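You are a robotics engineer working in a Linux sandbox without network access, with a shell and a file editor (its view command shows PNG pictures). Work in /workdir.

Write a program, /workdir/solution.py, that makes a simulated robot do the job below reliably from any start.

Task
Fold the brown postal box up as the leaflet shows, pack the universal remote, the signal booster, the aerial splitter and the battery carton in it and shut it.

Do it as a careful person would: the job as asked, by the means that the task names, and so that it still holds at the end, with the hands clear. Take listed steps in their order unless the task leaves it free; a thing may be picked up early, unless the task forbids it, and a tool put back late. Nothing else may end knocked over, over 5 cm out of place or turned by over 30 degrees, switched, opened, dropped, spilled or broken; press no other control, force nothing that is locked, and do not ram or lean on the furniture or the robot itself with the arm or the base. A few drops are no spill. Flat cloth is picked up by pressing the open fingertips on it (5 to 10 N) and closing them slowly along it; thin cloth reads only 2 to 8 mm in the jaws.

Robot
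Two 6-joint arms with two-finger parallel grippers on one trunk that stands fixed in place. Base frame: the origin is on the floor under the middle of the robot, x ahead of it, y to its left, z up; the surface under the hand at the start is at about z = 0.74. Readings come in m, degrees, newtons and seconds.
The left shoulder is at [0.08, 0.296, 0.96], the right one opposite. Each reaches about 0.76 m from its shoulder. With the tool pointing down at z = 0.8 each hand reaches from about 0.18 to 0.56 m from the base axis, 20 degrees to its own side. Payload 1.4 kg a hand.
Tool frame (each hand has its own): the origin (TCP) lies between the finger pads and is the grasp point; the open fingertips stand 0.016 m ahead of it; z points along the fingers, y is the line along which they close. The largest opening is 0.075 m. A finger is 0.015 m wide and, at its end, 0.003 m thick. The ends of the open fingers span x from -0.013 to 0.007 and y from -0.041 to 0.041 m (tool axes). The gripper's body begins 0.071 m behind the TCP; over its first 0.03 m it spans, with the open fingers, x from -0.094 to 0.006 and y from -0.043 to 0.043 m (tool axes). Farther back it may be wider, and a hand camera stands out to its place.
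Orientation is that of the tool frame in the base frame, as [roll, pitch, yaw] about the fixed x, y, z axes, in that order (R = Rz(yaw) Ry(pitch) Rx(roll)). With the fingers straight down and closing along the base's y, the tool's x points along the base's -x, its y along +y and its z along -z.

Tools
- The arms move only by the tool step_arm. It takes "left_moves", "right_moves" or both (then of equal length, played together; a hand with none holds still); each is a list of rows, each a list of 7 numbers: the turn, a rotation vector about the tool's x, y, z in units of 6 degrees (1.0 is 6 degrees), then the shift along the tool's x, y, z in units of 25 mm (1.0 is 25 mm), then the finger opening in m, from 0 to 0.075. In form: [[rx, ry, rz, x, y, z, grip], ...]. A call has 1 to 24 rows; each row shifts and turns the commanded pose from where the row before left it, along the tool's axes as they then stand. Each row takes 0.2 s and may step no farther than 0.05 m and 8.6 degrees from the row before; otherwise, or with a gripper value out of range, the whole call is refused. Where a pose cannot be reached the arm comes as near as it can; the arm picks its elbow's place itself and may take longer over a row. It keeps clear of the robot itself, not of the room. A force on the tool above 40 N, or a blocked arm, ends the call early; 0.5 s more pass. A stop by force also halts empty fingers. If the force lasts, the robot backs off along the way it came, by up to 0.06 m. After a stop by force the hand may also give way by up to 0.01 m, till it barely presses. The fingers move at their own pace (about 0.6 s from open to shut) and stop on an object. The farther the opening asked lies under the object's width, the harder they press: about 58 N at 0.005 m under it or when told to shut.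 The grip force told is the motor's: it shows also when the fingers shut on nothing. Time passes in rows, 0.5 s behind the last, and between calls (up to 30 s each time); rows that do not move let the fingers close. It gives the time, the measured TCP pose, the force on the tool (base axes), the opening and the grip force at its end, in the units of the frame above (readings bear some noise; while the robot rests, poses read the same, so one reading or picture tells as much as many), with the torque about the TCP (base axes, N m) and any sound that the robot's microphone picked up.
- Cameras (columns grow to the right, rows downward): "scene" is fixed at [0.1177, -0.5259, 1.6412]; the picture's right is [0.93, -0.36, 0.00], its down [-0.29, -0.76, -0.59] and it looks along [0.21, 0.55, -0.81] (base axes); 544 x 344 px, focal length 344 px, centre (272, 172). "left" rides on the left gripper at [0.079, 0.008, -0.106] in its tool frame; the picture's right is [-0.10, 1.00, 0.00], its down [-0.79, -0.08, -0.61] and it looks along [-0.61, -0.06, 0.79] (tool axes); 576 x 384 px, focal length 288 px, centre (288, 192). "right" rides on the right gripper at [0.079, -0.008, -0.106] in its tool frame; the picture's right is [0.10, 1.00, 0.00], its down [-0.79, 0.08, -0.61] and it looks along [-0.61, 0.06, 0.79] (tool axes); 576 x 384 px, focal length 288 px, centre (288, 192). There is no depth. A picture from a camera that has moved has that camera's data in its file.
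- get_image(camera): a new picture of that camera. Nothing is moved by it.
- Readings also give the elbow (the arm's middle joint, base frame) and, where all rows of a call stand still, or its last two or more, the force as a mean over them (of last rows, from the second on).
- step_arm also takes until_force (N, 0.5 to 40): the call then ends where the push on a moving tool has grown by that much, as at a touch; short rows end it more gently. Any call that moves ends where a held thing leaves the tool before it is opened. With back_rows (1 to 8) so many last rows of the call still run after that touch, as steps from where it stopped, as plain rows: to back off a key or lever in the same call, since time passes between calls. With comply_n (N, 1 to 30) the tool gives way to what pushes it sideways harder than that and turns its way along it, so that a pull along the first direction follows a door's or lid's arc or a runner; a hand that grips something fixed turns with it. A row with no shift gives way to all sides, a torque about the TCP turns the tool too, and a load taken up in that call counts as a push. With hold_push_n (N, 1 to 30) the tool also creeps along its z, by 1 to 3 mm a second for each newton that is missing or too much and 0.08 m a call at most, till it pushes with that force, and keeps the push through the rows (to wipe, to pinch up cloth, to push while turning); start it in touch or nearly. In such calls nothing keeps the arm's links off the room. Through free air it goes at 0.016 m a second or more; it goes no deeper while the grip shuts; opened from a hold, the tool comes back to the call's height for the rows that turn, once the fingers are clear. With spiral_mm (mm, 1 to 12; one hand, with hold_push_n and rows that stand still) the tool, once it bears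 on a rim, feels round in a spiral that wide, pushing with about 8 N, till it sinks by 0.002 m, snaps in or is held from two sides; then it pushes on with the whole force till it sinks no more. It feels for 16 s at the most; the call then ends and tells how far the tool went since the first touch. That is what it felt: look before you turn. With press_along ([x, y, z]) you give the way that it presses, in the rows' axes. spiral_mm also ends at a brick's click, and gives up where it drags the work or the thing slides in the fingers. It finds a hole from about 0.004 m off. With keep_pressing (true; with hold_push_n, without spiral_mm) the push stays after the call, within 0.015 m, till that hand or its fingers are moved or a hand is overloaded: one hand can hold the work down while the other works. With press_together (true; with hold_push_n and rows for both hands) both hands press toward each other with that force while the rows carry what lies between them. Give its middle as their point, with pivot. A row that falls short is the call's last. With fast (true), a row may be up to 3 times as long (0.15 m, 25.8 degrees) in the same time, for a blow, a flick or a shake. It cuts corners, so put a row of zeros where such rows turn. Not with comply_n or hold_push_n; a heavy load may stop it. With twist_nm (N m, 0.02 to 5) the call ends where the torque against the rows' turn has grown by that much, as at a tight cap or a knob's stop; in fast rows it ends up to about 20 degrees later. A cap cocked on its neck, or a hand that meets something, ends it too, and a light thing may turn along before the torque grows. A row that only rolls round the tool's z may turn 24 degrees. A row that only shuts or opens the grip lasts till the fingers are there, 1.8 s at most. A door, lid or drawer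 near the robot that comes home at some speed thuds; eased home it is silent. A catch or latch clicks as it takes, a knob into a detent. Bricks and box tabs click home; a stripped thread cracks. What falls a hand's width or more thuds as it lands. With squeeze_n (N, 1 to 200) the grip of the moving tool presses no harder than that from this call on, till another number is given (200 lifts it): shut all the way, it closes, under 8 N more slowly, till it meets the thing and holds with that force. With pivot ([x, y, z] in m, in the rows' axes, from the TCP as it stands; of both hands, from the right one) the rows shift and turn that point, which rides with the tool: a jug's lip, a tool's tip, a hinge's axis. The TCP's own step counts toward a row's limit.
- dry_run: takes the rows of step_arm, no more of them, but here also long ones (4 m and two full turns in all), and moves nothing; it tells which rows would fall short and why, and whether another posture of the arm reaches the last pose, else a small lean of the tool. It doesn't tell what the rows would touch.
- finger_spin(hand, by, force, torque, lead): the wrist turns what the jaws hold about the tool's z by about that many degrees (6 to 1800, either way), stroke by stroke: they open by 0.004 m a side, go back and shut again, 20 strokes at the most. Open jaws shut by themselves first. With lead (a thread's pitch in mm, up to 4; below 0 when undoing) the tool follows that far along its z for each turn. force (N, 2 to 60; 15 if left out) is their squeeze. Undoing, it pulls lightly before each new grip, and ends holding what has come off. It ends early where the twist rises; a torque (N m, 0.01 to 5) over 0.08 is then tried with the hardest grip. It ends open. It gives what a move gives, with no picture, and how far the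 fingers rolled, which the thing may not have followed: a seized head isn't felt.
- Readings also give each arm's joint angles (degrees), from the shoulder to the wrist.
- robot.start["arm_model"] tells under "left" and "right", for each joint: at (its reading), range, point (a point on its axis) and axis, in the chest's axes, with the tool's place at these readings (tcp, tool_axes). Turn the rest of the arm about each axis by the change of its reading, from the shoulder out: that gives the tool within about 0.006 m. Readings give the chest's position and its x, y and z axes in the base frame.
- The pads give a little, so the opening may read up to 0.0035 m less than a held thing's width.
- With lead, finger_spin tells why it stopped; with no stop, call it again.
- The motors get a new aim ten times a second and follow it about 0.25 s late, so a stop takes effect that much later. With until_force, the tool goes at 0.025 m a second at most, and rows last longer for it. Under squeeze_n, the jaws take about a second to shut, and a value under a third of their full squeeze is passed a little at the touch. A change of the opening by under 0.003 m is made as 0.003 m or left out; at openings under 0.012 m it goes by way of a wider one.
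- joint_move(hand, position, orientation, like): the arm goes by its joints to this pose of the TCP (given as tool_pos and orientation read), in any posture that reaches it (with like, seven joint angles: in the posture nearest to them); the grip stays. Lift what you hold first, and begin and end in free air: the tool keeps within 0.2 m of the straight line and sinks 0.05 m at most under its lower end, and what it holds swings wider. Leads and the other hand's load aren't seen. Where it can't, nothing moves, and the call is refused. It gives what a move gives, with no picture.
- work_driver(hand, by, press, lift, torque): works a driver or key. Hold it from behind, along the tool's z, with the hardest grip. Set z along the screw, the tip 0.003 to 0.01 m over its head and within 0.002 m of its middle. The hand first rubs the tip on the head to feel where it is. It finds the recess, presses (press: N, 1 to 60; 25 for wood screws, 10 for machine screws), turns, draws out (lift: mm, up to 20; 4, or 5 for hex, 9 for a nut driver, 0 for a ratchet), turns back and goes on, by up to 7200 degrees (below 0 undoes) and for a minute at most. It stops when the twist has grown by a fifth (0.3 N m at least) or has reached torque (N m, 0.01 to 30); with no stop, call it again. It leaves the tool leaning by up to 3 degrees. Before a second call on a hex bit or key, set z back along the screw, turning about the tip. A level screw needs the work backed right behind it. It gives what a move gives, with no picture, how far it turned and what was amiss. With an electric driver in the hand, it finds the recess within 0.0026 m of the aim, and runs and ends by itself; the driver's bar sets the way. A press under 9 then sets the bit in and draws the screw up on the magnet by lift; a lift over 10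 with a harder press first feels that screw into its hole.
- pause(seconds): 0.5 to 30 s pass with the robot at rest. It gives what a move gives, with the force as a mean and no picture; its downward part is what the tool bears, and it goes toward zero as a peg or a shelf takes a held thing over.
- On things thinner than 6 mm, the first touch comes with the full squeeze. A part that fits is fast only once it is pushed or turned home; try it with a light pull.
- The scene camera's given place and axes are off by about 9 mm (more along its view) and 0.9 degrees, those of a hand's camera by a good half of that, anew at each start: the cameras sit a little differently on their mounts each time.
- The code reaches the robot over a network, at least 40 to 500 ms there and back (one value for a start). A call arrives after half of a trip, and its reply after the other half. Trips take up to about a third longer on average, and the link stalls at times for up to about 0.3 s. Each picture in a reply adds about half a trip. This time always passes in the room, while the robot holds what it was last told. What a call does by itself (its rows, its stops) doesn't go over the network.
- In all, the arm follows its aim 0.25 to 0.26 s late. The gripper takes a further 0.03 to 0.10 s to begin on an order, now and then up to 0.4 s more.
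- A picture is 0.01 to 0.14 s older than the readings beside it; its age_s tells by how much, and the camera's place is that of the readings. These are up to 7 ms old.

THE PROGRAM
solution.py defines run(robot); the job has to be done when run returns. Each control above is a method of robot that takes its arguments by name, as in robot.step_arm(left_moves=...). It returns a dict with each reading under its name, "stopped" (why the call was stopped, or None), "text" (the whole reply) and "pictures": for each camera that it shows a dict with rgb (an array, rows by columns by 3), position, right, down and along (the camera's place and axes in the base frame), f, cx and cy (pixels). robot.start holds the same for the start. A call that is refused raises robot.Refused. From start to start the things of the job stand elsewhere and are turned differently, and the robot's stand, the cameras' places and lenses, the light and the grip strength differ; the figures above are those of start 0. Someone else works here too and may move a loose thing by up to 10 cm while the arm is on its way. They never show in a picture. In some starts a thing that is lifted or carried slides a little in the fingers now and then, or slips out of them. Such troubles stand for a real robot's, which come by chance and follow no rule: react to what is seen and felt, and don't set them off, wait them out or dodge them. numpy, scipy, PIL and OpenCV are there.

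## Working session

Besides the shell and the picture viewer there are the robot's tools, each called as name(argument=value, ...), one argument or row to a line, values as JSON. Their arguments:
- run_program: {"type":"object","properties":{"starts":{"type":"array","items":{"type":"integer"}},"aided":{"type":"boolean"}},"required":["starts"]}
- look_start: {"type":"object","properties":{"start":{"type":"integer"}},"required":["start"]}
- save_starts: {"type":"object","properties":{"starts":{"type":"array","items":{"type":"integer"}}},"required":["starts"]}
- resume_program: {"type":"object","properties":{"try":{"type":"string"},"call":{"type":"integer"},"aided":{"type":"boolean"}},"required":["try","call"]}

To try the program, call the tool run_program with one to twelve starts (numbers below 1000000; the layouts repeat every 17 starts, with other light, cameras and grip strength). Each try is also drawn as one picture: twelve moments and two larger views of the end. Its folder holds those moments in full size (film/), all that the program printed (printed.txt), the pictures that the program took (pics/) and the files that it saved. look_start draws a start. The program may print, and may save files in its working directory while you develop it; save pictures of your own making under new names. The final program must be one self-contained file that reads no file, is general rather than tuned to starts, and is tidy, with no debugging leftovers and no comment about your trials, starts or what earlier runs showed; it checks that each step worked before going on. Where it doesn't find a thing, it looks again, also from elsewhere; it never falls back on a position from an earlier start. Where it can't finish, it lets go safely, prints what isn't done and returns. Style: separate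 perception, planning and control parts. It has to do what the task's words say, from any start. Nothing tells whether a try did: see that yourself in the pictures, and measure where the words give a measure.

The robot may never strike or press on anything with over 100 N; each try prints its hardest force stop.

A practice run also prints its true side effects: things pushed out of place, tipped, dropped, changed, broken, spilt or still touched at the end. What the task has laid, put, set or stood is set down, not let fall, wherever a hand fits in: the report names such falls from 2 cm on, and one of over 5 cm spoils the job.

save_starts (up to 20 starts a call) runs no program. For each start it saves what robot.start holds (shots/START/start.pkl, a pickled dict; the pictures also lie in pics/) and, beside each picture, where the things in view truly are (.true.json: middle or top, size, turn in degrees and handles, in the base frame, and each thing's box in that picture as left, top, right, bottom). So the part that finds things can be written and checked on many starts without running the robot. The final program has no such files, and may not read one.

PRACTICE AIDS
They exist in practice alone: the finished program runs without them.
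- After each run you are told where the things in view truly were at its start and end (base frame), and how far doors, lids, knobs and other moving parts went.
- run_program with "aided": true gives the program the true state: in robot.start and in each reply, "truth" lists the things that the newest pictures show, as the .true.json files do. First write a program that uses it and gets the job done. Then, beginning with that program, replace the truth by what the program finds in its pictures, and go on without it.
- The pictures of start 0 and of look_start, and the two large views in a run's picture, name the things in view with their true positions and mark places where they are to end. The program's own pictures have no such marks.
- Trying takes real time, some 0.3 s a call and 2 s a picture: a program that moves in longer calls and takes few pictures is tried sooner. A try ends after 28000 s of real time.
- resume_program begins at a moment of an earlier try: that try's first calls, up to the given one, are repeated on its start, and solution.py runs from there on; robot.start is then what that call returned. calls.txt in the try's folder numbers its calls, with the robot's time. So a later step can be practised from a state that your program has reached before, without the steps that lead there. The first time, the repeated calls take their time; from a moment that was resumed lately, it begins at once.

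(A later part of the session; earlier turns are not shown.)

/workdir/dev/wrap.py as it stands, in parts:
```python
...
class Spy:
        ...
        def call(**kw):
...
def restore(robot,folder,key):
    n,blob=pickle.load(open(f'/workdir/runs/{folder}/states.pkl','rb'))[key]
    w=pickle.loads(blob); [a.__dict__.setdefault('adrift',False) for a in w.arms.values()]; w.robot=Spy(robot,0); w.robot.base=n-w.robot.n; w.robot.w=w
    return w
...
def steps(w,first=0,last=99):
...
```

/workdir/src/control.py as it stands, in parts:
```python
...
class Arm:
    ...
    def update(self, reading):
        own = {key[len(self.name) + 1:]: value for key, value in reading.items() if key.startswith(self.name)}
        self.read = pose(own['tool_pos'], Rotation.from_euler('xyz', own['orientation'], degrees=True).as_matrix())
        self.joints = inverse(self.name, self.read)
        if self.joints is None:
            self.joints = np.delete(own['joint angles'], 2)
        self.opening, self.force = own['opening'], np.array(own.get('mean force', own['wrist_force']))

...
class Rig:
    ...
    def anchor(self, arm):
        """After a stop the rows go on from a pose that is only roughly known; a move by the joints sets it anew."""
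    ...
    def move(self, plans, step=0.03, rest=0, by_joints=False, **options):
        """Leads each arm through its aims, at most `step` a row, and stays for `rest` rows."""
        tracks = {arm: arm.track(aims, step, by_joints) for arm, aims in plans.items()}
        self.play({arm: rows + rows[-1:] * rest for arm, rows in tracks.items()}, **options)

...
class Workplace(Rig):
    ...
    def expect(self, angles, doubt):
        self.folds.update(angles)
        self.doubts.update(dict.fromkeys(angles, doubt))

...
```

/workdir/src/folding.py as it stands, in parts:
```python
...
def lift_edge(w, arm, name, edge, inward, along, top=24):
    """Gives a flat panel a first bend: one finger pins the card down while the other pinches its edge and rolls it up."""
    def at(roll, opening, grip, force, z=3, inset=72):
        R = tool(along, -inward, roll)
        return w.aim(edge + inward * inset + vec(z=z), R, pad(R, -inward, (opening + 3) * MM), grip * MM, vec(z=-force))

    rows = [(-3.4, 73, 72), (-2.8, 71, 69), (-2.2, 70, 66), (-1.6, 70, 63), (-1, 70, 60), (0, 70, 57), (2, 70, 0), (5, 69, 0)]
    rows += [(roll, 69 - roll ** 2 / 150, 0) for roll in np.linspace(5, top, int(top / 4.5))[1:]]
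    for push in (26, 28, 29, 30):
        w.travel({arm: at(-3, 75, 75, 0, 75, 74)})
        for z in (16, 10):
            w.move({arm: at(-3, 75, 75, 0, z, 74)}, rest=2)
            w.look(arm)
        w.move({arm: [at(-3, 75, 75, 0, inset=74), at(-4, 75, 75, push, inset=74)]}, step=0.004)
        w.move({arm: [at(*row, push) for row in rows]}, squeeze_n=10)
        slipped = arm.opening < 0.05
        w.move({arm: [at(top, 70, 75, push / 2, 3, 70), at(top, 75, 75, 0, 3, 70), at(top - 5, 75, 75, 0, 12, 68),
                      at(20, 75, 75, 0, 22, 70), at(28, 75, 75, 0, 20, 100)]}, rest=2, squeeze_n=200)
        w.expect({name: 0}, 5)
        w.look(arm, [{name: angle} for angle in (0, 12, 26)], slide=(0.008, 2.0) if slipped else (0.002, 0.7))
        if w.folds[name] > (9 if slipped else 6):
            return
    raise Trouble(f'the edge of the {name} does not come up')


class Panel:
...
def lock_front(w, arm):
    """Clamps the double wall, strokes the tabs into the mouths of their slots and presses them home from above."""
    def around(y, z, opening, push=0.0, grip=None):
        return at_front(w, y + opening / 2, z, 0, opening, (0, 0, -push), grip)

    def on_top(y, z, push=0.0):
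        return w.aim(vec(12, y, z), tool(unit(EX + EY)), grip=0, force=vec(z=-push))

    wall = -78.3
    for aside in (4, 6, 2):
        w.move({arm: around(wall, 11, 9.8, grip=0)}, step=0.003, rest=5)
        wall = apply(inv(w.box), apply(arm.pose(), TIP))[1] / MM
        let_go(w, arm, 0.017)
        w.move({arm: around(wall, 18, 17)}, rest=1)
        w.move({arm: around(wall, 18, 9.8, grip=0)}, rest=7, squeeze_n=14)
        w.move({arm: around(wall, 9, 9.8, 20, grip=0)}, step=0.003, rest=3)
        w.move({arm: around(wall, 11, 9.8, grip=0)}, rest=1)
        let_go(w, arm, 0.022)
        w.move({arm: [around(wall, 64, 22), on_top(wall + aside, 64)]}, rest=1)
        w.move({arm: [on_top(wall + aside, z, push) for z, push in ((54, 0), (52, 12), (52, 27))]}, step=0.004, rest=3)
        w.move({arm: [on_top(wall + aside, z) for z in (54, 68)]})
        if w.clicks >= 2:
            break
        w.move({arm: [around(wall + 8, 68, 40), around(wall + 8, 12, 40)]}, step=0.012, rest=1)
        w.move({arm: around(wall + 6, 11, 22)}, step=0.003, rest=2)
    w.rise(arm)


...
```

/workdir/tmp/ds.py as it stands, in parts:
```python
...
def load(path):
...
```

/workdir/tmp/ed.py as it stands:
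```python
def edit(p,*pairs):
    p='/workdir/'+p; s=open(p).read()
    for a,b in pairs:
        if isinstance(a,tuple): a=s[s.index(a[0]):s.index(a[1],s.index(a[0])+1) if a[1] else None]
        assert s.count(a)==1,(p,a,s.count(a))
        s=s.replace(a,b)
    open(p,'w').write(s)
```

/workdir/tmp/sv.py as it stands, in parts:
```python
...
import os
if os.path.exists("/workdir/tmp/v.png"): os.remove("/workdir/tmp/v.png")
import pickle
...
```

```bash
cd /workdir && cat src/handling.py src/surveying.py
```

```text
from surveying import *

# ======================================================================================================================
# Steps: moving and packing the things
# ======================================================================================================================

CARRY = 0.068
TRIES = 8


def nearest_arm(w, place):
    return w.arms['left' if place[1, 3] > 0 else 'right']


def sight(w, arm, name):
    """A sighting of a thing from where the hand is, turned the way round in which it was last known, or None."""
    seen = find_thing(w.shoot(arm), name, arm.hidden, TABLE + CARD * MM * on_card(w, w.places[name]))
    if seen is None or seen.quality < 1.5:
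        return None
    if seen.place[:, 0] @ w.places[name][:, 0] < 0:
        seen.place = seen.place @ pose(vec(), rot(EZ, 180))
    return seen


def locate(w, name):
    """Looks at a thing from close by, searching for it if it is not where it was."""
    for height, turn in ((0.13, 0), (0.17, 25), (0.13, -25), (0.2, 0)):
        if name not in w.places:
            search(w, [name])
        arm = nearest_arm(w, w.places[name])
        stand_by(w, w.other(arm))
        w.rise(arm)
        reach(w, arm, Aim(viewpoint(arm, w.places[name], height, turn), OPEN), rest=3)
        seen = sight(w, arm, name)
        if seen is None:
            del w.places[name]
            continue
        w.places[name] = seen.place
        if seen.overlap > (0.8 if seen.quality > 10 else 0.6) and seen.share > 0.6:
            return
    if name not in w.places:
        raise Trouble(f'cannot see the {name} from close by')


def let_go(w, arm, opening):
    """Opens the jaws under the gentle squeeze, and only then lifts that limit."""
    w.carrying = None
    w.play({arm: [(arm.commanded, opening)] * 4})
    w.play({arm: [(arm.commanded, opening)]}, squeeze_n=200)


def pick_up(w, name, grasp):
    """Returns whether the thing was where it had been seen and is now held."""
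    arm, thing, place = grasp.arm, THINGS[name], w.places[name]
    stand_by(w, w.other(arm))
    reach(w, arm, Aim(grasp.at(place, 0.09), OPEN))
    w.move({arm: Aim(grasp.at(place, 0.045))}, rest=3)
    seen = sight(w, arm, name)
    if seen is None:
        return False
    if gap(seen.place, place)[0] > 0.015 or gap(seen.place, place)[1] > 12:
        w.places[name] = seen.place
        return False
    if seen.share > 0.7 and seen.overlap > 0.85:
        place = seen.place
    w.move({arm: [Aim(grasp.at(place, 0.03), grasp.opening), Aim(grasp.at(place))]}, step=0.01, rest=2)
    w.move({arm: Aim(grasp.at(place), 0)}, rest=3, squeeze_n=thing.squeeze)
    if not -0.006 < arm.opening - thing.size[1] < 0.004:
        let_go(w, arm, grasp.opening)
        return False
    w.carrying, w.grasp, w.places[name] = name, grasp, place
    w.move({arm: Aim(grasp.at(place, 0.015))}, step=0.01)
    grasp.askew = 0
    return True


def holds(w):
    return w.grasp.arm.opening > THINGS[w.carrying].size[1] - 0.007


def carry(w, arm, goal, height):
    """Carries the held thing at a height to above a tool pose, straight in and out where that is far off."""
    start = arm.pose()
    way = [start, drawn_in(arm, start), drawn_in(arm, goal), goal] if gap(start, goal)[0] > 0.15 else [start, goal]
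    w.move({arm: [Aim(shifted(T, vec(z=goal[2, 3] + height - T[2, 3]))) for T in way]}, step=0.035, rest=2)
    if not holds(w):
        raise Trouble(f'the {w.carrying} slipped out of the fingers')


def set_down(w, goal):
    """Carries the held thing to a place on the table and leaves it there."""
    name, grasp, arm = w.carrying, w.grasp, w.grasp.arm
    carry(w, arm, grasp.at(goal), 0.035 if w.folds == FLAT else CARRY)
    w.move({arm: Aim(grasp.at(goal, -0.001))}, step=0.01, rest=2)
    let_go(w, arm, THINGS[name].size[1] + 0.016)
    w.places[name] = goal
    w.move({arm: Aim(grasp.at(goal, CARRY))})


def fetch(w, name):
    """Draws a thing that is beyond any grasp nearer with a shut finger."""
    arm = nearest_arm(w, w.places[name])
    plan = plan_fetch(w, arm, name)
    if plan is None:
        raise Trouble(f'the {name} is out of reach')
    T, out, push = plan
    reach(w, arm, Aim(shifted(T, vec(z=0.045)), 0))
    w.move({arm: [Aim(T), Aim(T, force=-push * EZ)]}, step=0.008, rest=2)
    w.move({arm: [Aim(shifted(T, -d * out), force=-push * (EZ + 0.4 * out)) for d in np.arange(0.01, 0.145, 0.01)]}, rest=1)
    w.move({arm: [Aim(shifted(T, vec(z=z) - d * out)) for d, z in ((0.14, 0), (0.135, 0.02), (0.135, 0.1))]})
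    w.places[name] = shifted(w.places[name], -0.11 * out)


def set_aside(w, name, zone):
    """Moves a thing to a free place outside the zone, from which it can be packed."""
    for _ in range(TRIES):
        locate(w, name)
        grasp = plan_grasp(w, name)
        if grasp is None:
            fetch(w, name)
            continue
        goal = parking_place(w, name, grasp, zone)
        if goal is None:
            raise Trouble(f'there is no room to put the {name} aside')
        if pick_up(w, name, grasp):
            set_down(w, goal)
            return
    raise Trouble(f'cannot take hold of the {name}')


def put_in_box(w, name, grasp):
    arm, thing = grasp.arm, THINGS[name]

    def at(aside, height):
        return grasp.at(slot(w, name, grasp.turn, aside), height)

    carry(w, arm, at(thing.nudge, 0), CARRY)
    w.look(arm)
    way = ((thing.nudge, CARRY), (thing.nudge, 0.004), (-thing.nudge / 2, 0.002), (0, -0.001))
    w.move({arm: [Aim(at(*row)) for row in way]}, step=0.01, rest=2)
    let_go(w, arm, thing.size[1] + 0.005)
    w.places[name] = slot(w, name, grasp.turn)
    w.move({arm: [Aim(at(0, 0.03)), Aim(at(0, 0.06))]}, step=0.012)
    w.move({arm: Aim(at(0, 0.1), OPEN)}, rest=2)
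    seen = sight(w, arm, name)
    if seen is None or not in_box(w, name, seen.place):
        raise Trouble(f'the {name} is not seen to lie in the box')
    w.places[name] = seen.place
    w.packed.append(name)


def pack(w, name):
    for _ in range(TRIES):
        locate(w, name)
        if in_box(w, name, w.places[name]):
            w.packed.append(name)
            return
        grasp = plan_grasp(w, name, packing_tilts(w, name))
        if grasp is None and plan_grasp(w, name) is None:
            fetch(w, name)
        elif grasp is None:
            set_aside(w, name, work_zone(w.box))
        elif pick_up(w, name, grasp):
            put_in_box(w, name, grasp)
            return
    raise Trouble(f'cannot take hold of the {name}')
from planning import *

# ======================================================================================================================
# Steps: looking the table over
# ======================================================================================================================

# Views are given for the left hand, as x, y, z, facing, tilt and lean; the close ones from the middle of the blank.
WIDE_VIEWS = ((0.27, 0.36, 1.0, 30, -7, 0), (0.28, 0.27, 1.0, -50, -7, 0))
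FAR_VIEWS = ((0.30, 0.31, 0.93, 5, 20, 0),)
SPARE_VIEWS = ((0.30, 0.30, 0.92, -30, 22, 0), (0.26, 0.42, 0.92, 60, 5, 0), (0.38, 0.36, 0.98, 10, 5, 0))
CLOSE_VIEWS = ((-0.06, 0.10, 0.12, -75, 10, 0), (-0.08, 0.13, 0.10, 0, 0, -35), (-0.08, 0.03, 0.20, -15, 0, 0),
               (-0.11, 0.0, 0.08, 0, -8, 0), (-0.04, -0.03, 0.10, -10, 15, -30), (-0.04, -0.03, 0.09, 55, 15, 0),
               (-0.07, 0.05, 0.10, 0, 5, 20))
STAND_BY = (0.29, 0.35, 0.94, 0, 0, 0)


def view(arm, x, y, z, facing, tilt, lean):
    s = SIDE[arm.name]
    return gaze(x, s * y, z, s * facing, tilt, s * lean)


def reach(w, arm, aim, rest=0):
    """Travels to an aim, going straight in and out where the hand is far from the shoulder."""
    way = [drawn_in(arm, T) for T in (arm.pose(), aim.T) if gap(T, drawn_in(arm, T))[0] > 0.02]
    if gap(arm.pose(), aim.T)[0] < 0.15:
        way = []
    w.travel({arm: [Aim(shifted(T, vec(z=max(0, TABLE + 0.11 - T[2, 3]))), aim.grip) for T in way] + [aim]}, rest)


def stand_by(w, *arms):
    """Takes the hands up and to their own sides."""
    for arm in arms:
        if gap(arm.pose(), view(arm, *STAND_BY))[0] > 0.02:
            w.rise(arm)
            reach(w, arm, Aim(view(arm, *STAND_BY)))


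def look_around(w, views):
    shots = []
    for row in views:
        w.travel({arm: Aim(view(arm, *row), OPEN) for arm in w.arms.values()}, rest=3)
        shots += [w.shoot(arm) for arm in w.arms.values()]
    return shots


def balance(w, shots):
    for arm in w.arms.values():
        arm.gains = white_balance([shot for shot in shots if shot.name == arm.name])
    for shot in shots:
        w.located(shot)


def note_things(w, shots, names):
    """Notes where these things are seen best. Returns those that are not seen."""
    missing = []
    for name in names:
        sightings = [find_thing(shot, name, w.arms[shot.name].hidden) for shot in shots]
        best = max(filter(None, sightings), key=lambda sighting: sighting.quality, default=None)
        if best and best.quality > 1.5:
            w.places[name] = best.place
        else:
            w.places.pop(name, None)
            missing.append(name)
    return missing


def search(w, names, shots=()):
    """Finds the things in the pictures at hand, or in new ones from more and more places."""
    for views in (WIDE_VIEWS + FAR_VIEWS, SPARE_VIEWS):
        names = note_things(w, shots, names)
        if not names:
            return
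        stand_by(w, *w.arms.values())
        shots = look_around(w, views)
    names = note_things(w, shots, names)
    if names:
        raise Trouble('cannot find the ' + ' and the '.join(names))


def survey(w):
    """Finds the blank, calibrates both arms on it and finds everything else."""
    arms = list(w.arms.values())
    shots = look_around(w, FAR_VIEWS + WIDE_VIEWS)
    balance(w, shots)
    scene = Shot('scene', w.robot.get_image(camera='scene')['pictures']['scene'])
    scene.gains = white_balance([scene])
    box, score = find_box(shots + [scene], [FLAT], range(0, 360, 4))
    if score < 0.6:
        raise Trouble('cannot find the flat box')
    x, y, _ = apply(box, vec(y=0.07))
    for arm in arms:
        stand_by(w, *arms)
        for dx, dy, dz, *angles in CLOSE_VIEWS:
            T = view(arm, np.clip(x + dx, 0.28, 0.345), np.clip(y * SIDE[arm.name] + dy, -0.03, 0.3), TABLE + dz, *angles)
            if joint_margin(arm.name, T) > 3:
                w.travel({arm: Aim(T)}, rest=3)
                shots.append(w.shoot(arm))
    stand_by(w, *arms)

    for arm in arms:
        arm.offsets, arm.mount = np.zeros(6), arm.given_mount
    balance(w, shots)
    w.box, calibrations, agreeing = calibrate(shots, box)
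    if agreeing < 6:
        raise Trouble('the pictures of the flat box do not agree')
    for arm in arms:
        arm.offsets, arm.mount = calibrations[arm.name]
        arm.hidden = find_gripper([shot for shot in shots if shot.name == arm.name])
    w.front_hand, w.lid_hand = sorted(arms, key=lambda arm: SIDE[arm.name] * w.box[1, 1])
    shots = [w.located(shot) for shot in shots]
    w.edge, w.table = find_table(shots)
    if w.edge is None:
        raise Trouble("cannot find the table's edge")
    w.leaflet = find_leaflet(shots, w.edge)
    search(w, THINGS, shots)
    w.far_place, w.near_place = work_places(w)


def look_over(w, arm, y, guesses, slide=(0.006, 1.5)):
    """Looks at the box from well above a place on its middle line."""
    x, y, _ = apply(w.box, vec(y=y) * MM)
    T = view(arm, np.clip(x - 0.1, 0.28, 0.38), max(y * SIDE[arm.name], 0), TABLE + 0.22, -10, 0, 0)
    w.travel({arm: Aim(T, OPEN)}, rest=3)
    w.look(arm, guesses, slide, leeway=0.4)
    stand_by(w, arm)


def find_box_again(w, guesses=({},)):
    """Finds the box and its folds when they are not known for sure; the guesses tell how the folds may stand."""
    def look_closely():
        for arm, y, slide in ((w.lid_hand, 100, (0.02, 4.0)), (w.front_hand, -20, (0.006, 1.5))):
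            w.doubts.update(dict.fromkeys(guesses[0], 8))
            look_over(w, arm, y, guesses, slide)

    stand_by(w, *w.arms.values())
    known, folds = w.box, dict(w.folds)
    try:
        look_closely()
    except Trouble:
        stand_by(w, *w.arms.values())
        shots, headings = look_around(w, WIDE_VIEWS), heading(known[:, 1]) + np.arange(-48, 49, 3)
        w.box, w.folds = find_box(shots, [{**folds, **guess} for guess in guesses], headings)[0], folds
        look_closely()
```

```bash
cd /workdir && cat tmp/ed.py && cat > tmp/e1.py <<'EOF'
import sys; sys.path.insert(0,'/workdir/tmp')
from ed import edit
edit('src/folding.py',
("""        w.move({arm: [around(wall, 64, 22), on_top(wall + aside, 64)]}, rest=1)
        w.move({arm: [on_top(wall + aside, z, push) for z, push in ((54, 0), (52, 12), (52, 27))]}, step=0.004, rest=3)
        w.move({arm: [on_top(wall + aside, z) for z in (54, 68)]})
        if w.clicks >= 2:
            break
""","""        w.move({arm: around(wall, 72, 22)}, step=0.015, rest=2)
        if w.clicks < 2:
            w.move({arm: on_top(wall + aside, 68)}, rest=2)
            w.move({arm: [on_top(wall + aside, z, push) for z, push in ((54, 0), (52, 12), (52, 27))]}, step=0.004, rest=3)
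            w.move({arm: [on_top(wall + aside, z) for z in (54, 72)]}, rest=1)
        if w.clicks >= 2:
            break
"""),
("""        w.move({arm: [around(wall + 8, 68, 40), around(wall + 8, 12, 40)]}, step=0.012, rest=1)
""","""        w.move({arm: around(wall + 4, 72, 52)}, rest=3)
        w.move({arm: [around(wall + 4, 35, 52), around(wall + 8, 12, 40)]}, step=0.008, rest=1)
"""),
("for push in (26, 28, 29, 30):","for push in (28, 29, 30, 30):"),
("for row in rows]}, squeeze_n=10)","for row in rows]}, squeeze_n=14)"),
)
EOF
python3 tmp/e1.py
cat > solution.py <<'EOF'
import sys; sys.path.insert(0,'/workdir/dev')
from wrap import *
job.ATTEMPTS=1
TRACE.update({'lock_front':'right','tuck_front':'right','roll_front':'right'}); TRACE_KEYS.extend(['front','rim','inner'])
def run(robot):
    steps(restore(robot,'054_start13',5),5,5)
EOF
python3 -c "
import pickle
for s in (8,13): print(pickle.load(open(f'runs/054_start{s}/states.pkl','rb'))[5][0])"
```

```text
def edit(p,*pairs):
    p='/workdir/'+p; s=open(p).read()
    for a,b in pairs:
        if isinstance(a,tuple): a=s[s.index(a[0]):s.index(a[1],s.index(a[0])+1) if a[1] else None]
        assert s.count(a)==1,(p,a,s.count(a))
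        s=s.replace(a,b)
    open(p,'w').write(s)
194
176
```

resume_program(
  try="054_start13",
  call=176,
  aided=true,
)

```text
start 13: the program ran to its end; ended at 364 s after 51 calls; force stops 0; side effects: none; picture: runs/055_start13/film.png
truly, at the start (base frame, m): brown postal box middle [0.487, 0.007, 0.741], turned -171.0 degrees; universal remote middle [0.593, 0.29, 0.749], turned 134.0 degrees; brown postal box inside top [0.487, 0.005, 0.743], turned -171.0 degrees; signal booster middle [0.435, -0.37, 0.751], turned -108.0 degrees; aerial splitter middle [0.392, -0.464, 0.748], turned 79.0 degrees; battery carton middle [0.455, 0.29, 0.748], turned -10.0 degrees; brown postal box right front ear middle [0.346, 0.094, 0.741], turned to -0.0 degrees (shut 90.0, open 0.0); brown postal box right lid wing middle [0.404, -0.219, 0.741], turned to 0.0 degrees (shut 90.0, open 0.0); brown postal box right back ear middle [0.378, -0.117, 0.741], turned to 0.0 degrees (shut 90.0, open 0.0); brown postal box right side middle [0.362, -0.012, 0.741], turned to 0.0 degrees (shut 90.0, open 0.0); brown postal box front wall middle [0.471, 0.112, 0.741], turned to -0.0 degrees (shut 90.0, open 0.0); brown postal box wall top middle [0.467, 0.139, 0.741], turned to -0.0 degrees (shut 90.0, open 0.0); brown postal box inner wall middle [0.463, 0.166, 0.741], turned to -0.0 degrees (shut 90.0, open 0.0); brown postal box lid middle [0.518, -0.198, 0.741], turned to 0.0 degrees (shut 90.0, open 0.0); brown postal box back wall middle [0.503, -0.098, 0.741], turned to -0.0 degrees (shut 90.0, open 0.0); brown postal box lid flap middle [0.532, -0.294, 0.741], turned to 0.0 degrees (shut 90.0, open 0.0)
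truly, at the end (base frame, m): brown postal box middle [0.407, 0.038, 0.741], turned -178.0 degrees; universal remote middle [0.593, 0.29, 0.749], turned 134.0 degrees; brown postal box inside top [0.407, 0.036, 0.743], turned -178.0 degrees; signal booster middle [0.435, -0.37, 0.751], turned -108.0 degrees; aerial splitter middle [0.392, -0.464, 0.748], turned 79.0 degrees; battery carton middle [0.455, 0.346, 0.748], turned 1.0 degrees; brown postal box wall top middle [0.404, 0.116, 0.791], turned to 80.0 degrees (shut 90.0, open 0.0); brown postal box inner wall middle [0.404, 0.113, 0.768], turned to 99.1 degrees (shut 90.0, open 0.0); brown postal box front wall middle [0.404, 0.12, 0.766], turned to 89.5 degrees (shut 90.0, open 0.0); brown postal box right front ear middle [0.332, 0.114, 0.766], turned to 89.6 degrees (shut 90.0, open 0.0); brown postal box right back ear middle [0.335, -0.044, 0.766], turned to 87.4 degrees (shut 90.0, open 0.0); brown postal box left front ear middle [0.477, 0.119, 0.766], turned to 89.6 degrees (shut 90.0, open 0.0); brown postal box right side middle [0.305, 0.035, 0.766], turned to 89.6 degrees (shut 90.0, open 0.0); brown postal box back wall middle [0.41, -0.068, 0.741], turned to 0.0 degrees (shut 90.0, open 0.0); brown postal box left back ear middle [0.483, -0.037, 0.766], turned to 91.4 degrees (shut 90.0, open 0.0); brown postal box left side middle [0.508, 0.041, 0.766], turned to 89.7 degrees (shut 90.0, open 0.0)
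truly, parts that move: brown postal box right front ear turns from 90 (shut) to 0 (open) degrees: -0 at the start, -69.1 to 164 on the way, 89.6 at the end; brown postal box right lid wing turns from 90 (shut) to 0 (open) degrees: 0 at the start, 0 to 0.1 on the way, 0.1 at the end; brown postal box right back ear turns from 90 (shut) to 0 (open) degrees: 0 at the start, -69.1 to 161.9 on the way, 87.4 at the end; brown postal box right side turns from 90 (shut) to 0 (open) degrees: 0 at the start, 0 to 158.1 on the way, 89.6 at the end; brown postal box front wall turns from 90 (shut) to 0 (open) degrees: -0 at the start, -0.1 to 90.5 on the way, 89.5 at the end; brown postal box wall top turns from 90 (shut) to 0 (open) degrees: -0 at the start, -0 to 97.9 on the way, 80 at the end; brown postal box inner wall turns from 90 (shut) to 0 (open) degrees: -0 at the start, -0 to 110.1 on the way, 99.1 at the end; brown postal box lid turns from 90 (shut) to 0 (open) degrees: 0 at the start, 0 to 0 on the way, 0 at the end
OK 5 [] fear+=90 front=90 side+=90 fear-=90 bear+=87 rim=80 inner=99 bear-=91 side-=90
```

```bash
cd /workdir && W=190 tmp/lg 055_start13 190 260 "front|CLICK|let_go"
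```

```text
 [190] t326 fold_front/__enter__ 9 r p[383.6 12.5 12.7] F[-0 -1 22] o0.0 
 [192] t327 fold_front/roll_front 5 l p[387.7 248.2 22] F[-1 -0 1] o0.0 >> inner=8 rim=4 
 [193] LOOK l sup 69 ag 4 shift [0.4 -0.4 1.4] dbox [0.4 0.1] be [1 1.6] 0.0 | true inner=8 bear+=87 rim=4 side+=89 bear-=92 fear+=88 side-=89 fear-=87 | off {'fear+': 83}
 [195] t331 fold_front/roll_front 14 l p[391.2 130.8 93.1] F[-2 3 -1] o0.0 >> inner=19 rim=16 front=76 
 [197] t334 fold_front/roll_front 10 l p[392 113.7 60] F[-1 -1 7] o50.3 >> rim=52 inner=30 front=89 
 [199] t336 fold_front/tuck_front 5 l p[391.3 111.1 47.4] F[-0 0 5] o40.1 >> rim=84 inner=29 front=90 
 [201] t338 fold_front/tuck_front 6 l p[391.3 108.2 28.2] F[-4 2 6] o35.0 >> inner=48 front=90 rim=98 
 [203] t340 fold_front/tuck_front 5 l p[391.8 115.4 27.9] F[-1 0 4] o23.1 G10 >> inner=67 front=89 rim=94 
 [205] t343 fold_front/lock_front 8 l p[391.2 121.3 28.4] F[5 -2 5] o8.5 G52 >> front=90 inner=110 rim=70 
 [207] t344 lock_front/let_go 4 l p[391.2 122 28] F[-1 0 1] o17.3 >> front=90 inner=108 rim=70 
 [209] t346 lock_front/let_go 1 l p[391.2 122 28] F[-1 1 1] o17.3 >> front=90 inner=108 rim=70 
 [211] t347 fold_front/lock_front 2 l p[391.9 120.8 30.3] F[-0 -0 -3] o17.3 >> front=90 inner=108 rim=70 
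 [213] t350 fold_front/lock_front 8 l p[392.5 120.5 31.4] F[5 -2 -0] o8.8 G20 >> inner=110 front=90 rim=70 
 [215] t353 fold_front/lock_front 11 l p[390.1 122.2 26] F[2 0 27] o8.8 G21 CLICK*2 >> inner=100 front=90 rim=80 
 [217] t354 fold_front/lock_front 2 l p[392.5 120.8 29] F[5 -2 8] o8.8 G21 >> inner=100 front=90 rim=80 
 [219] t356 lock_front/let_go 4 l p[390.9 120.7 27.7] F[1 1 2] o22.1 >> front=90 inner=99 rim=80 
 [221] t357 lock_front/let_go 1 l p[390.8 120.7 27.6] F[0 0 2] o22.1 >> front=90 inner=99 rim=80 
 [223] t359 fold_front/lock_front 7 l p[391.3 121.2 84.9] F[1 0 -2] o22.1 >> rim=80 inner=99 front=90 
 [225] t360 lock_front/rise 1 l p[391.4 121.3 106.1] F[0 1 -2] o22.1 >> rim=80 inner=99 front=90 
 [226] t363 fold_front/__exit__ 6 r p[387.7 16.3 23.3] F[2 0 -2] o0.0 
 [227] t364 fold_front/__exit__ 4 r p[392 -3.4 108.9] F[2 2 -1] o0.0 
== [227] t364 5 folding and locking the front wall: box(418,32,-89) fear+=90 front=90 side+=90 fear-=90 bear+=87 rim=80 inner=99 bear-=91 side-=90
```

```bash
cd /workdir && cat > tmp/e1.py <<'EOF'
import sys; sys.path.insert(0,'/workdir/tmp')
from ed import edit
edit('src/folding.py',
("""        if w.clicks < 2:
            w.move({arm: on_top(wall + aside, 68)}, rest=2)
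            w.move({arm: [on_top(wall + aside, z, push) for z, push in ((54, 0), (52, 12), (52, 27))]}, step=0.004, rest=3)
            w.move({arm: [on_top(wall + aside, z) for z in (54, 72)]}, rest=1)
""","""        w.move({arm: on_top(wall + aside, 68)}, rest=2)
        w.move({arm: [on_top(wall + aside, z, push) for z, push in ((54, 0), (52, 12), (52, 27))]}, step=0.004, rest=3)
        w.move({arm: [on_top(wall + aside, z) for z in (54, 72)]}, rest=1)
"""))
EOF
python3 tmp/e1.py
cat > solution.py <<'EOF'
from PIL import Image
def run(robot):
    for cam in ('right','scene','left'):
        r=robot.get_image(camera=cam)
        print({t['name'][17:]:t['now'] for t in r['truth'] if 'now' in t and any(k in t['name'] for k in ('wall','front ear'))})
EOF
```

```text
(no output)
```

resume_program(
  try="054_start13",
  call=196,
  aided=true,
)

```text
start 13: the program ran to its end; ended at 339 s after 3 calls; force stops 0; side effects: wj box is still touched; wj box front is still touched; wj box inner is still touched; picture: runs/056_start13/film.png
truly, at the start (base frame, m): brown postal box middle [0.487, 0.007, 0.741], turned -171.0 degrees; universal remote middle [0.593, 0.29, 0.749], turned 134.0 degrees; brown postal box inside top [0.487, 0.005, 0.743], turned -171.0 degrees; signal booster middle [0.435, -0.37, 0.751], turned -108.0 degrees; aerial splitter middle [0.392, -0.464, 0.748], turned 79.0 degrees; battery carton middle [0.455, 0.29, 0.748], turned -10.0 degrees; brown postal box right front ear middle [0.346, 0.094, 0.741], turned to -0.0 degrees (shut 90.0, open 0.0); brown postal box right lid wing middle [0.404, -0.219, 0.741], turned to 0.0 degrees (shut 90.0, open 0.0); brown postal box right back ear middle [0.378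, -0.117, 0.741], turned to 0.0 degrees (shut 90.0, open 0.0); brown postal box right side middle [0.362, -0.012, 0.741], turned to 0.0 degrees (shut 90.0, open 0.0); brown postal box front wall middle [0.471, 0.112, 0.741], turned to -0.0 degrees (shut 90.0, open 0.0); brown postal box wall top middle [0.467, 0.139, 0.741], turned to -0.0 degrees (shut 90.0, open 0.0); brown postal box inner wall middle [0.463, 0.166, 0.741], turned to -0.0 degrees (shut 90.0, open 0.0); brown postal box lid middle [0.518, -0.198, 0.741], turned to 0.0 degrees (shut 90.0, open 0.0); brown postal box back wall middle [0.503, -0.098, 0.741], turned to -0.0 degrees (shut 90.0, open 0.0); brown postal box lid flap middle [0.532, -0.294, 0.741], turned to 0.0 degrees (shut 90.0, open 0.0)
truly, at the end (base frame, m): brown postal box middle [0.405, 0.04, 0.741], turned -178.0 degrees; universal remote middle [0.593, 0.29, 0.749], turned 134.0 degrees; brown postal box inside top [0.406, 0.038, 0.743], turned -178.0 degrees; signal booster middle [0.435, -0.37, 0.751], turned -108.0 degrees; aerial splitter middle [0.392, -0.464, 0.748], turned 79.0 degrees; battery carton middle [0.455, 0.346, 0.748], turned 1.0 degrees; brown postal box inner wall middle [0.403, 0.106, 0.78], turned to 125.2 degrees (shut 90.0, open 0.0); brown postal box front wall middle [0.403, 0.123, 0.766], turned to 87.1 degrees (shut 90.0, open 0.0); brown postal box wall top middle [0.403, 0.124, 0.794], turned to 13.9 degrees (shut 90.0, open 0.0); brown postal box right front ear middle [0.33, 0.116, 0.766], turned to 89.4 degrees (shut 90.0, open 0.0); brown postal box right back ear middle [0.334, -0.042, 0.766], turned to 87.4 degrees (shut 90.0, open 0.0); brown postal box back wall middle [0.409, -0.066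, 0.741], turned to 0.0 degrees (shut 90.0, open 0.0); brown postal box left front ear middle [0.475, 0.121, 0.766], turned to 89.4 degrees (shut 90.0, open 0.0); brown postal box right side middle [0.304, 0.037, 0.766], turned to 89.2 degrees (shut 90.0, open 0.0); brown postal box left back ear middle [0.482, -0.035, 0.766], turned to 91.1 degrees (shut 90.0, open 0.0); brown postal box left side middle [0.507, 0.044, 0.766], turned to 89.2 degrees (shut 90.0, open 0.0)
truly, parts that move: brown postal box right front ear turns from 90 (shut) to 0 (open) degrees: -0 at the start, -0 to 90 on the way, 89.4 at the end; brown postal box right lid wing turns from 90 (shut) to 0 (open) degrees: 0 at the start, 0 to 0.1 on the way, 0.1 at the end; brown postal box right back ear turns from 90 (shut) to 0 (open) degrees: 0 at the start, 0 to 87.5 on the way, 87.4 at the end; brown postal box right side turns from 90 (shut) to 0 (open) degrees: 0 at the start, 0 to 89.2 on the way, 89.2 at the end; brown postal box front wall turns from 90 (shut) to 0 (open) degrees: -0 at the start, -0.1 to 90.5 on the way, 87.1 at the end; brown postal box wall top turns from 90 (shut) to 0 (open) degrees: -0 at the start, -0 to 18.9 on the way, 13.9 at the end; brown postal box inner wall turns from 90 (shut) to 0 (open) degrees: -0 at the start, -0 to 125.2 on the way, 125.2 at the end; brown postal box lid turns from 90 (shut) to 0 (open) degrees: 0 at the start, 0 to 0 on the way, -0 at the end
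{'inner wall': 125.2, 'front wall': 87.1, 'wall top': 13.9, 'right front ear': 89.4, 'back wall': 0.0, 'left front ear': 89.4}
{'inner wall': 125.2, 'front wall': 87.1, 'wall top': 13.9, 'right front ear': 89.4, 'back wall': 0.0, 'left front ear': 89.4}
{'inner wall': 125.2, 'front wall': 87.1, 'wall top': 13.9, 'right front ear': 89.4, 'back wall': 0.0, 'left front ear': 89.4}
```

```bash
cd /workdir && cp src/folding.py tmp/folding_keep.py && sed -i 's/for push in (28, 29, 30, 30):/for push in (26, 29, 30, 30):/; s/for row in rows\]}, squeeze_n=14)/for row in rows]}, squeeze_n=10)/' src/folding.py && cat > solution.py <<'EOF'
import sys; sys.path.insert(0,'/workdir/dev')
from wrap import *
job.ATTEMPTS=1
TRACE.update({'lock_front':'right','tuck_front':'right'}); TRACE_KEYS.extend(['front','rim','inner'])
def run(robot):
    steps(restore(robot,'054_start13',5),5,5)
EOF
```

```text
(no output)
```

resume_program(
  try="054_start13",
  call=176,
  aided=true,
)

```text
start 13: the program ran to its end; ended at 371 s after 54 calls; force stops 0; side effects: none; picture: runs/057_start13/film.png
truly, at the start (base frame, m): brown postal box middle [0.487, 0.007, 0.741], turned -171.0 degrees; universal remote middle [0.593, 0.29, 0.749], turned 134.0 degrees; brown postal box inside top [0.487, 0.005, 0.743], turned -171.0 degrees; signal booster middle [0.435, -0.37, 0.751], turned -108.0 degrees; aerial splitter middle [0.392, -0.464, 0.748], turned 79.0 degrees; battery carton middle [0.455, 0.29, 0.748], turned -10.0 degrees; brown postal box right front ear middle [0.346, 0.094, 0.741], turned to -0.0 degrees (shut 90.0, open 0.0); brown postal box right lid wing middle [0.404, -0.219, 0.741], turned to 0.0 degrees (shut 90.0, open 0.0); brown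 postal box right back ear middle [0.378, -0.117, 0.741], turned to 0.0 degrees (shut 90.0, open 0.0); brown postal box right side middle [0.362, -0.012, 0.741], turned to 0.0 degrees (shut 90.0, open 0.0); brown postal box front wall middle [0.471, 0.112, 0.741], turned to -0.0 degrees (shut 90.0, open 0.0); brown postal box wall top middle [0.467, 0.139, 0.741], turned to -0.0 degrees (shut 90.0, open 0.0); brown postal box inner wall middle [0.463, 0.166, 0.741], turned to -0.0 degrees (shut 90.0, open 0.0); brown postal box lid middle [0.518, -0.198, 0.741], turned to 0.0 degrees (shut 90.0, open 0.0); brown postal box back wall middle [0.503, -0.098, 0.741], turned to -0.0 degrees (shut 90.0, open 0.0); brown postal box lid flap middle [0.532, -0.294, 0.741], turned to 0.0 degrees (shut 90.0, open 0.0)
truly, at the end (base frame, m): brown postal box middle [0.406, 0.041, 0.741], turned -178.0 degrees; universal remote middle [0.593, 0.29, 0.749], turned 134.0 degrees; brown postal box inside top [0.406, 0.039, 0.743], turned -178.0 degrees; signal booster middle [0.435, -0.37, 0.751], turned -108.0 degrees; aerial splitter middle [0.392, -0.464, 0.748], turned 79.0 degrees; battery carton middle [0.455, 0.346, 0.748], turned 1.0 degrees; brown postal box wall top middle [0.403, 0.119, 0.79], turned to 93.9 degrees (shut 90.0, open 0.0); brown postal box inner wall middle [0.404, 0.115, 0.766], turned to 85.3 degrees (shut 90.0, open 0.0); brown postal box front wall middle [0.403, 0.123, 0.766], turned to 89.4 degrees (shut 90.0, open 0.0); brown postal box right front ear middle [0.331, 0.117, 0.766], turned to 89.6 degrees (shut 90.0, open 0.0); brown postal box right back ear middle [0.334, -0.041, 0.766], turned to 87.4 degrees (shut 90.0, open 0.0); brown postal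 box left front ear middle [0.476, 0.121, 0.766], turned to 89.6 degrees (shut 90.0, open 0.0); brown postal box back wall middle [0.409, -0.065, 0.741], turned to 0.0 degrees (shut 90.0, open 0.0); brown postal box right side middle [0.304, 0.038, 0.766], turned to 89.8 degrees (shut 90.0, open 0.0); brown postal box left back ear middle [0.482, -0.035, 0.766], turned to 90.5 degrees (shut 90.0, open 0.0); brown postal box left side middle [0.507, 0.044, 0.766], turned to 89.9 degrees (shut 90.0, open 0.0)
truly, parts that move: brown postal box right front ear turns from 90 (shut) to 0 (open) degrees: -0 at the start, -0 to 92.4 on the way, 89.6 at the end; brown postal box right lid wing turns from 90 (shut) to 0 (open) degrees: 0 at the start, 0 to 0.1 on the way, 0.1 at the end; brown postal box right back ear turns from 90 (shut) to 0 (open) degrees: 0 at the start, 0 to 87.5 on the way, 87.4 at the end; brown postal box right side turns from 90 (shut) to 0 (open) degrees: 0 at the start, 0 to 90.3 on the way, 89.8 at the end; brown postal box front wall turns from 90 (shut) to 0 (open) degrees: -0 at the start, -0.1 to 90.6 on the way, 89.4 at the end; brown postal box wall top turns from 90 (shut) to 0 (open) degrees: -0 at the start, -0 to 98.1 on the way, 93.9 at the end; brown postal box inner wall turns from 90 (shut) to 0 (open) degrees: -0 at the start, -1.4 to 110.5 on the way, 85.3 at the end; brown postal box lid turns from 90 (shut) to 0 (open) degrees: 0 at the start, 0 to 0 on the way, -0 at the end
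OK 5 [] fear+=90 front=89 side+=90 fear-=90 rim=94 bear+=87 inner=85 bear-=90 side-=90
```

```bash
cd /workdir && cp tmp/folding_keep.py src/folding.py; W=190 tmp/lg 057_start13 184 300 "front|CLICK" | grep -v let_go
```

```text
 [184] t315 fold_front/lift_edge 14 l p[383.6 175.4 38.9] F[2 0 29] o62.9 G7 
 [185] t317 fold_front/lift_edge 9 l p[387 156 57] F[-5 4 1] o74.8 
 [186] LOOK l sup 71 ag 2 shift [0.5 -0.7 0.8] dbox [0 -1.1] be [0.4 1.2] 0.2 | true rim=10 fear+=88 inner=-1 fear-=87 bear+=87 side+=89 | off {'rim': 0, 'fear+': 83, 'inner': 10}
 [187] t320 carry_out/fold_front 9 l p[384.1 237.3 56.4] F[4 0 -1] o0.0 
 [188] t322 fold_front/__enter__ 4 r p[385.6 13.9 89.4] F[-4 -2 -0] o0.0 
 [189] t323 fold_front/__enter__ 3 r p[384.7 14.5 27] F[-0 -0 1] o0.0 
 [190] t326 fold_front/__enter__ 9 r p[384 13.2 12.5] F[1 -1 22] o0.0 
 [191] t327 fold_front/roll_front 5 l p[386.8 246.2 21.8] F[-2 0 2] o0.0 
 [192] LOOK l sup 73 ag 2 shift [0.5 -0.4 1.5] dbox [0.6 -0.4] be [1 0.7] -0.1 | true inner=-1 bear+=87 rim=10 side+=89 bear-=90 fear+=88 side-=89 fear-=87 | off {'inner': 10, 'rim': 0, 'fea
 [193] t331 fold_front/roll_front 14 l p[390.1 132.5 95.9] F[-4 3 0] o0.0 
 [194] t334 fold_front/roll_front 10 l p[391.5 116.2 59.2] F[-0 -1 6] o50.7 
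 [196] t335 fold_front/tuck_front 5 l p[391.6 112.4 47.6] F[-4 2 5] o40.1 >> rim=97 inner=11 front=91 
 [198] t337 fold_front/tuck_front 6 l p[391.2 110.1 28.7] F[-3 2 6] o35.7 >> inner=47 front=90 rim=98 
 [200] t340 fold_front/tuck_front 5 l p[391.2 116.5 28.1] F[-5 3 4] o23.8 G11 >> inner=64 front=89 rim=95 
 [202] t342 fold_front/lock_front 8 l p[390.7 123.2 29] F[6 -2 5] o8.5 G52 >> inner=110 front=90 rim=70 
 [208] t346 fold_front/lock_front 2 l p[391.6 122 30.9] F[1 -0 -3] o17.3 >> inner=108 front=90 rim=70 
 [210] t349 fold_front/lock_front 8 l p[391.3 122.8 30.8] F[-5 3 0] o8.8 G11 >> inner=110 front=90 rim=70 
 [212] t352 fold_front/lock_front 11 l p[391.1 124 21] F[0 -0 18] o9.2 G13 CLICK*2 >> front=90 inner=100 rim=80 
 [214] t354 fold_front/lock_front 2 l p[391.3 123.7 23.6] F[0 -0 -0] o9.2 G12 >> front=90 inner=100 rim=80 
 [220] t358 fold_front/lock_front 7 l p[391.5 123.9 84.9] F[2 -0 -2] o22.1 >> rim=80 inner=99 front=90 
 [222] t361 fold_front/lock_front 8 l p[389.1 119.2 80] F[4 -2 -1] o0.0 >> rim=80 inner=99 front=90 
 [224] t365 fold_front/lock_front 14 l p[387.5 120.2 61.7] F[-0 -1 27] o0.0 >> rim=94 inner=85 front=90 
 [226] t366 fold_front/lock_front 3 l p[391.4 117.6 82.6] F[0 -0 -2] o0.0 >> rim=94 inner=85 front=89 
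 [228] t367 lock_front/rise 1 l p[394.5 116.1 103.6] F[1 0 -2] o0.0 >> rim=94 inner=85 front=89 
 [229] t369 fold_front/__exit__ 6 r p[388 17.5 23.4] F[3 2 -2] o0.0 
 [230] t371 fold_front/__exit__ 4 r p[391.5 -2.7 110.2] F[5 2 -2] o0.0 
== [230] t371 5 folding and locking the front wall: box(418,33,-90) fear+=90 front=89 side+=90 fear-=90 rim=94 bear+=87 inner=85 bear-=90 side-=90
```

```bash
cd /workdir && cat >> dev/wrap.py <<'EOF'
def adopt(robot,folder,key,call):
    """State of step `key`, but the robot is at a later call (hands in free air)."""
    w=restore(robot,folder,key); w.robot.base=call-(w.robot.n-w.robot.base); W[0]=w
    for a in w.arms.values():
        a.update(robot.start); a.commanded=a.read; a.grip=a.opening if a.opening>.001 else 0; w.anchor(a)
    return w
EOF
cat > solution.py <<'EOF'
import sys; sys.path.insert(0,'/workdir/dev')
from wrap import *
job.ATTEMPTS=1
TRACE.update({'lock_front':'right','tuck_front':'right','roll_front':'right'}); TRACE_KEYS.extend(['front','rim','inner'])
def run(robot):
    w=adopt(robot,'054_start13',5,187); w.expect({'inner':13},4)
    steps(w,5,5)
EOF
```

```text
(no output)
```

resume_program(
  try="054_start13",
  call=187,
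  aided=true,
)

```text
start 13: the program ran to its end; ended at 459 s after 127 calls; force stops 0; side effects: none; picture: runs/058_start13/film.png
truly, at the start (base frame, m): brown postal box middle [0.487, 0.007, 0.741], turned -171.0 degrees; universal remote middle [0.593, 0.29, 0.749], turned 134.0 degrees; brown postal box inside top [0.487, 0.005, 0.743], turned -171.0 degrees; signal booster middle [0.435, -0.37, 0.751], turned -108.0 degrees; aerial splitter middle [0.392, -0.464, 0.748], turned 79.0 degrees; battery carton middle [0.455, 0.29, 0.748], turned -10.0 degrees; brown postal box right front ear middle [0.346, 0.094, 0.741], turned to -0.0 degrees (shut 90.0, open 0.0); brown postal box right lid wing middle [0.404, -0.219, 0.741], turned to 0.0 degrees (shut 90.0, open 0.0); brown postal box right back ear middle [0.378, -0.117, 0.741], turned to 0.0 degrees (shut 90.0, open 0.0); brown postal box right side middle [0.362, -0.012, 0.741], turned to 0.0 degrees (shut 90.0, open 0.0); brown postal box front wall middle [0.471, 0.112, 0.741], turned to -0.0 degrees (shut 90.0, open 0.0); brown postal box wall top middle [0.467, 0.139, 0.741], turned to -0.0 degrees (shut 90.0, open 0.0); brown postal box inner wall middle [0.463, 0.166, 0.741], turned to -0.0 degrees (shut 90.0, open 0.0); brown postal box lid middle [0.518, -0.198, 0.741], turned to 0.0 degrees (shut 90.0, open 0.0); brown postal box back wall middle [0.503, -0.098, 0.741], turned to -0.0 degrees (shut 90.0, open 0.0); brown postal box lid flap middle [0.532, -0.294, 0.741], turned to 0.0 degrees (shut 90.0, open 0.0)
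truly, at the end (base frame, m): brown postal box middle [0.407, 0.04, 0.742], turned -178.0 degrees; universal remote middle [0.593, 0.29, 0.749], turned 134.0 degrees; brown postal box inside top [0.407, 0.038, 0.743], turned -178.0 degrees; signal booster middle [0.435, -0.37, 0.751], turned -108.0 degrees; aerial splitter middle [0.392, -0.464, 0.748], turned 79.0 degrees; battery carton middle [0.455, 0.346, 0.748], turned 1.0 degrees; brown postal box lid flap middle [0.415, -0.264, 0.742], turned to 0.2 degrees (shut 90.0, open 0.0); brown postal box right lid wing middle [0.297, -0.174, 0.742], turned to 0.1 degrees (shut 90.0, open 0.0); brown postal box inner wall middle [0.403, 0.159, 0.784], turned to 73.6 degrees (shut 90.0, open 0.0); brown postal box wall top middle [0.403, 0.17, 0.761], turned to 28.1 degrees (shut 90.0, open 0.0); brown postal box lid middle [0.412, -0.168, 0.741], turned to -0.0 degrees (shut 90.0, open 0.0); brown postal box right front ear middle [0.331, 0.117, 0.767], turned to 88.4 degrees (shut 90.0, open 0.0); brown postal box front wall middle [0.404, 0.144, 0.75], turned to 20.2 degrees (shut 90.0, open 0.0); brown postal box right back ear middle [0.334, -0.042, 0.767], turned to 87.3 degrees (shut 90.0, open 0.0); brown postal box left front ear middle [0.477, 0.121, 0.767], turned to 87.4 degrees (shut 90.0, open 0.0); brown postal box left lid wing middle [0.528, -0.167, 0.742], turned to 0.1 degrees (shut 90.0, open 0.0)
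truly, parts that move: brown postal box right front ear turns from 90 (shut) to 0 (open) degrees: -0 at the start, -0 to 93.6 on the way, 88.4 at the end; brown postal box right lid wing turns from 90 (shut) to 0 (open) degrees: 0 at the start, 0 to 0.1 on the way, 0.1 at the end; brown postal box right back ear turns from 90 (shut) to 0 (open) degrees: 0 at the start, 0 to 87.5 on the way, 87.3 at the end; brown postal box right side turns from 90 (shut) to 0 (open) degrees: 0 at the start, 0 to 90.4 on the way, 87.8 at the end; brown postal box front wall turns from 90 (shut) to 0 (open) degrees: -0 at the start, -0.1 to 90.6 on the way, 20.2 at the end; brown postal box wall top turns from 90 (shut) to 0 (open) degrees: -0 at the start, -0 to 58.9 on the way, 28.1 at the end; brown postal box inner wall turns from 90 (shut) to 0 (open) degrees: -0 at the start, -0 to 135.6 on the way, 73.6 at the end; brown postal box lid turns from 90 (shut) to 0 (open) degrees: 0 at the start, 0 to 0 on the way, -0 at the end
FAILED 5 ['[307] folding and locking the front wall: the tabs of the front wall have not clicked']
```

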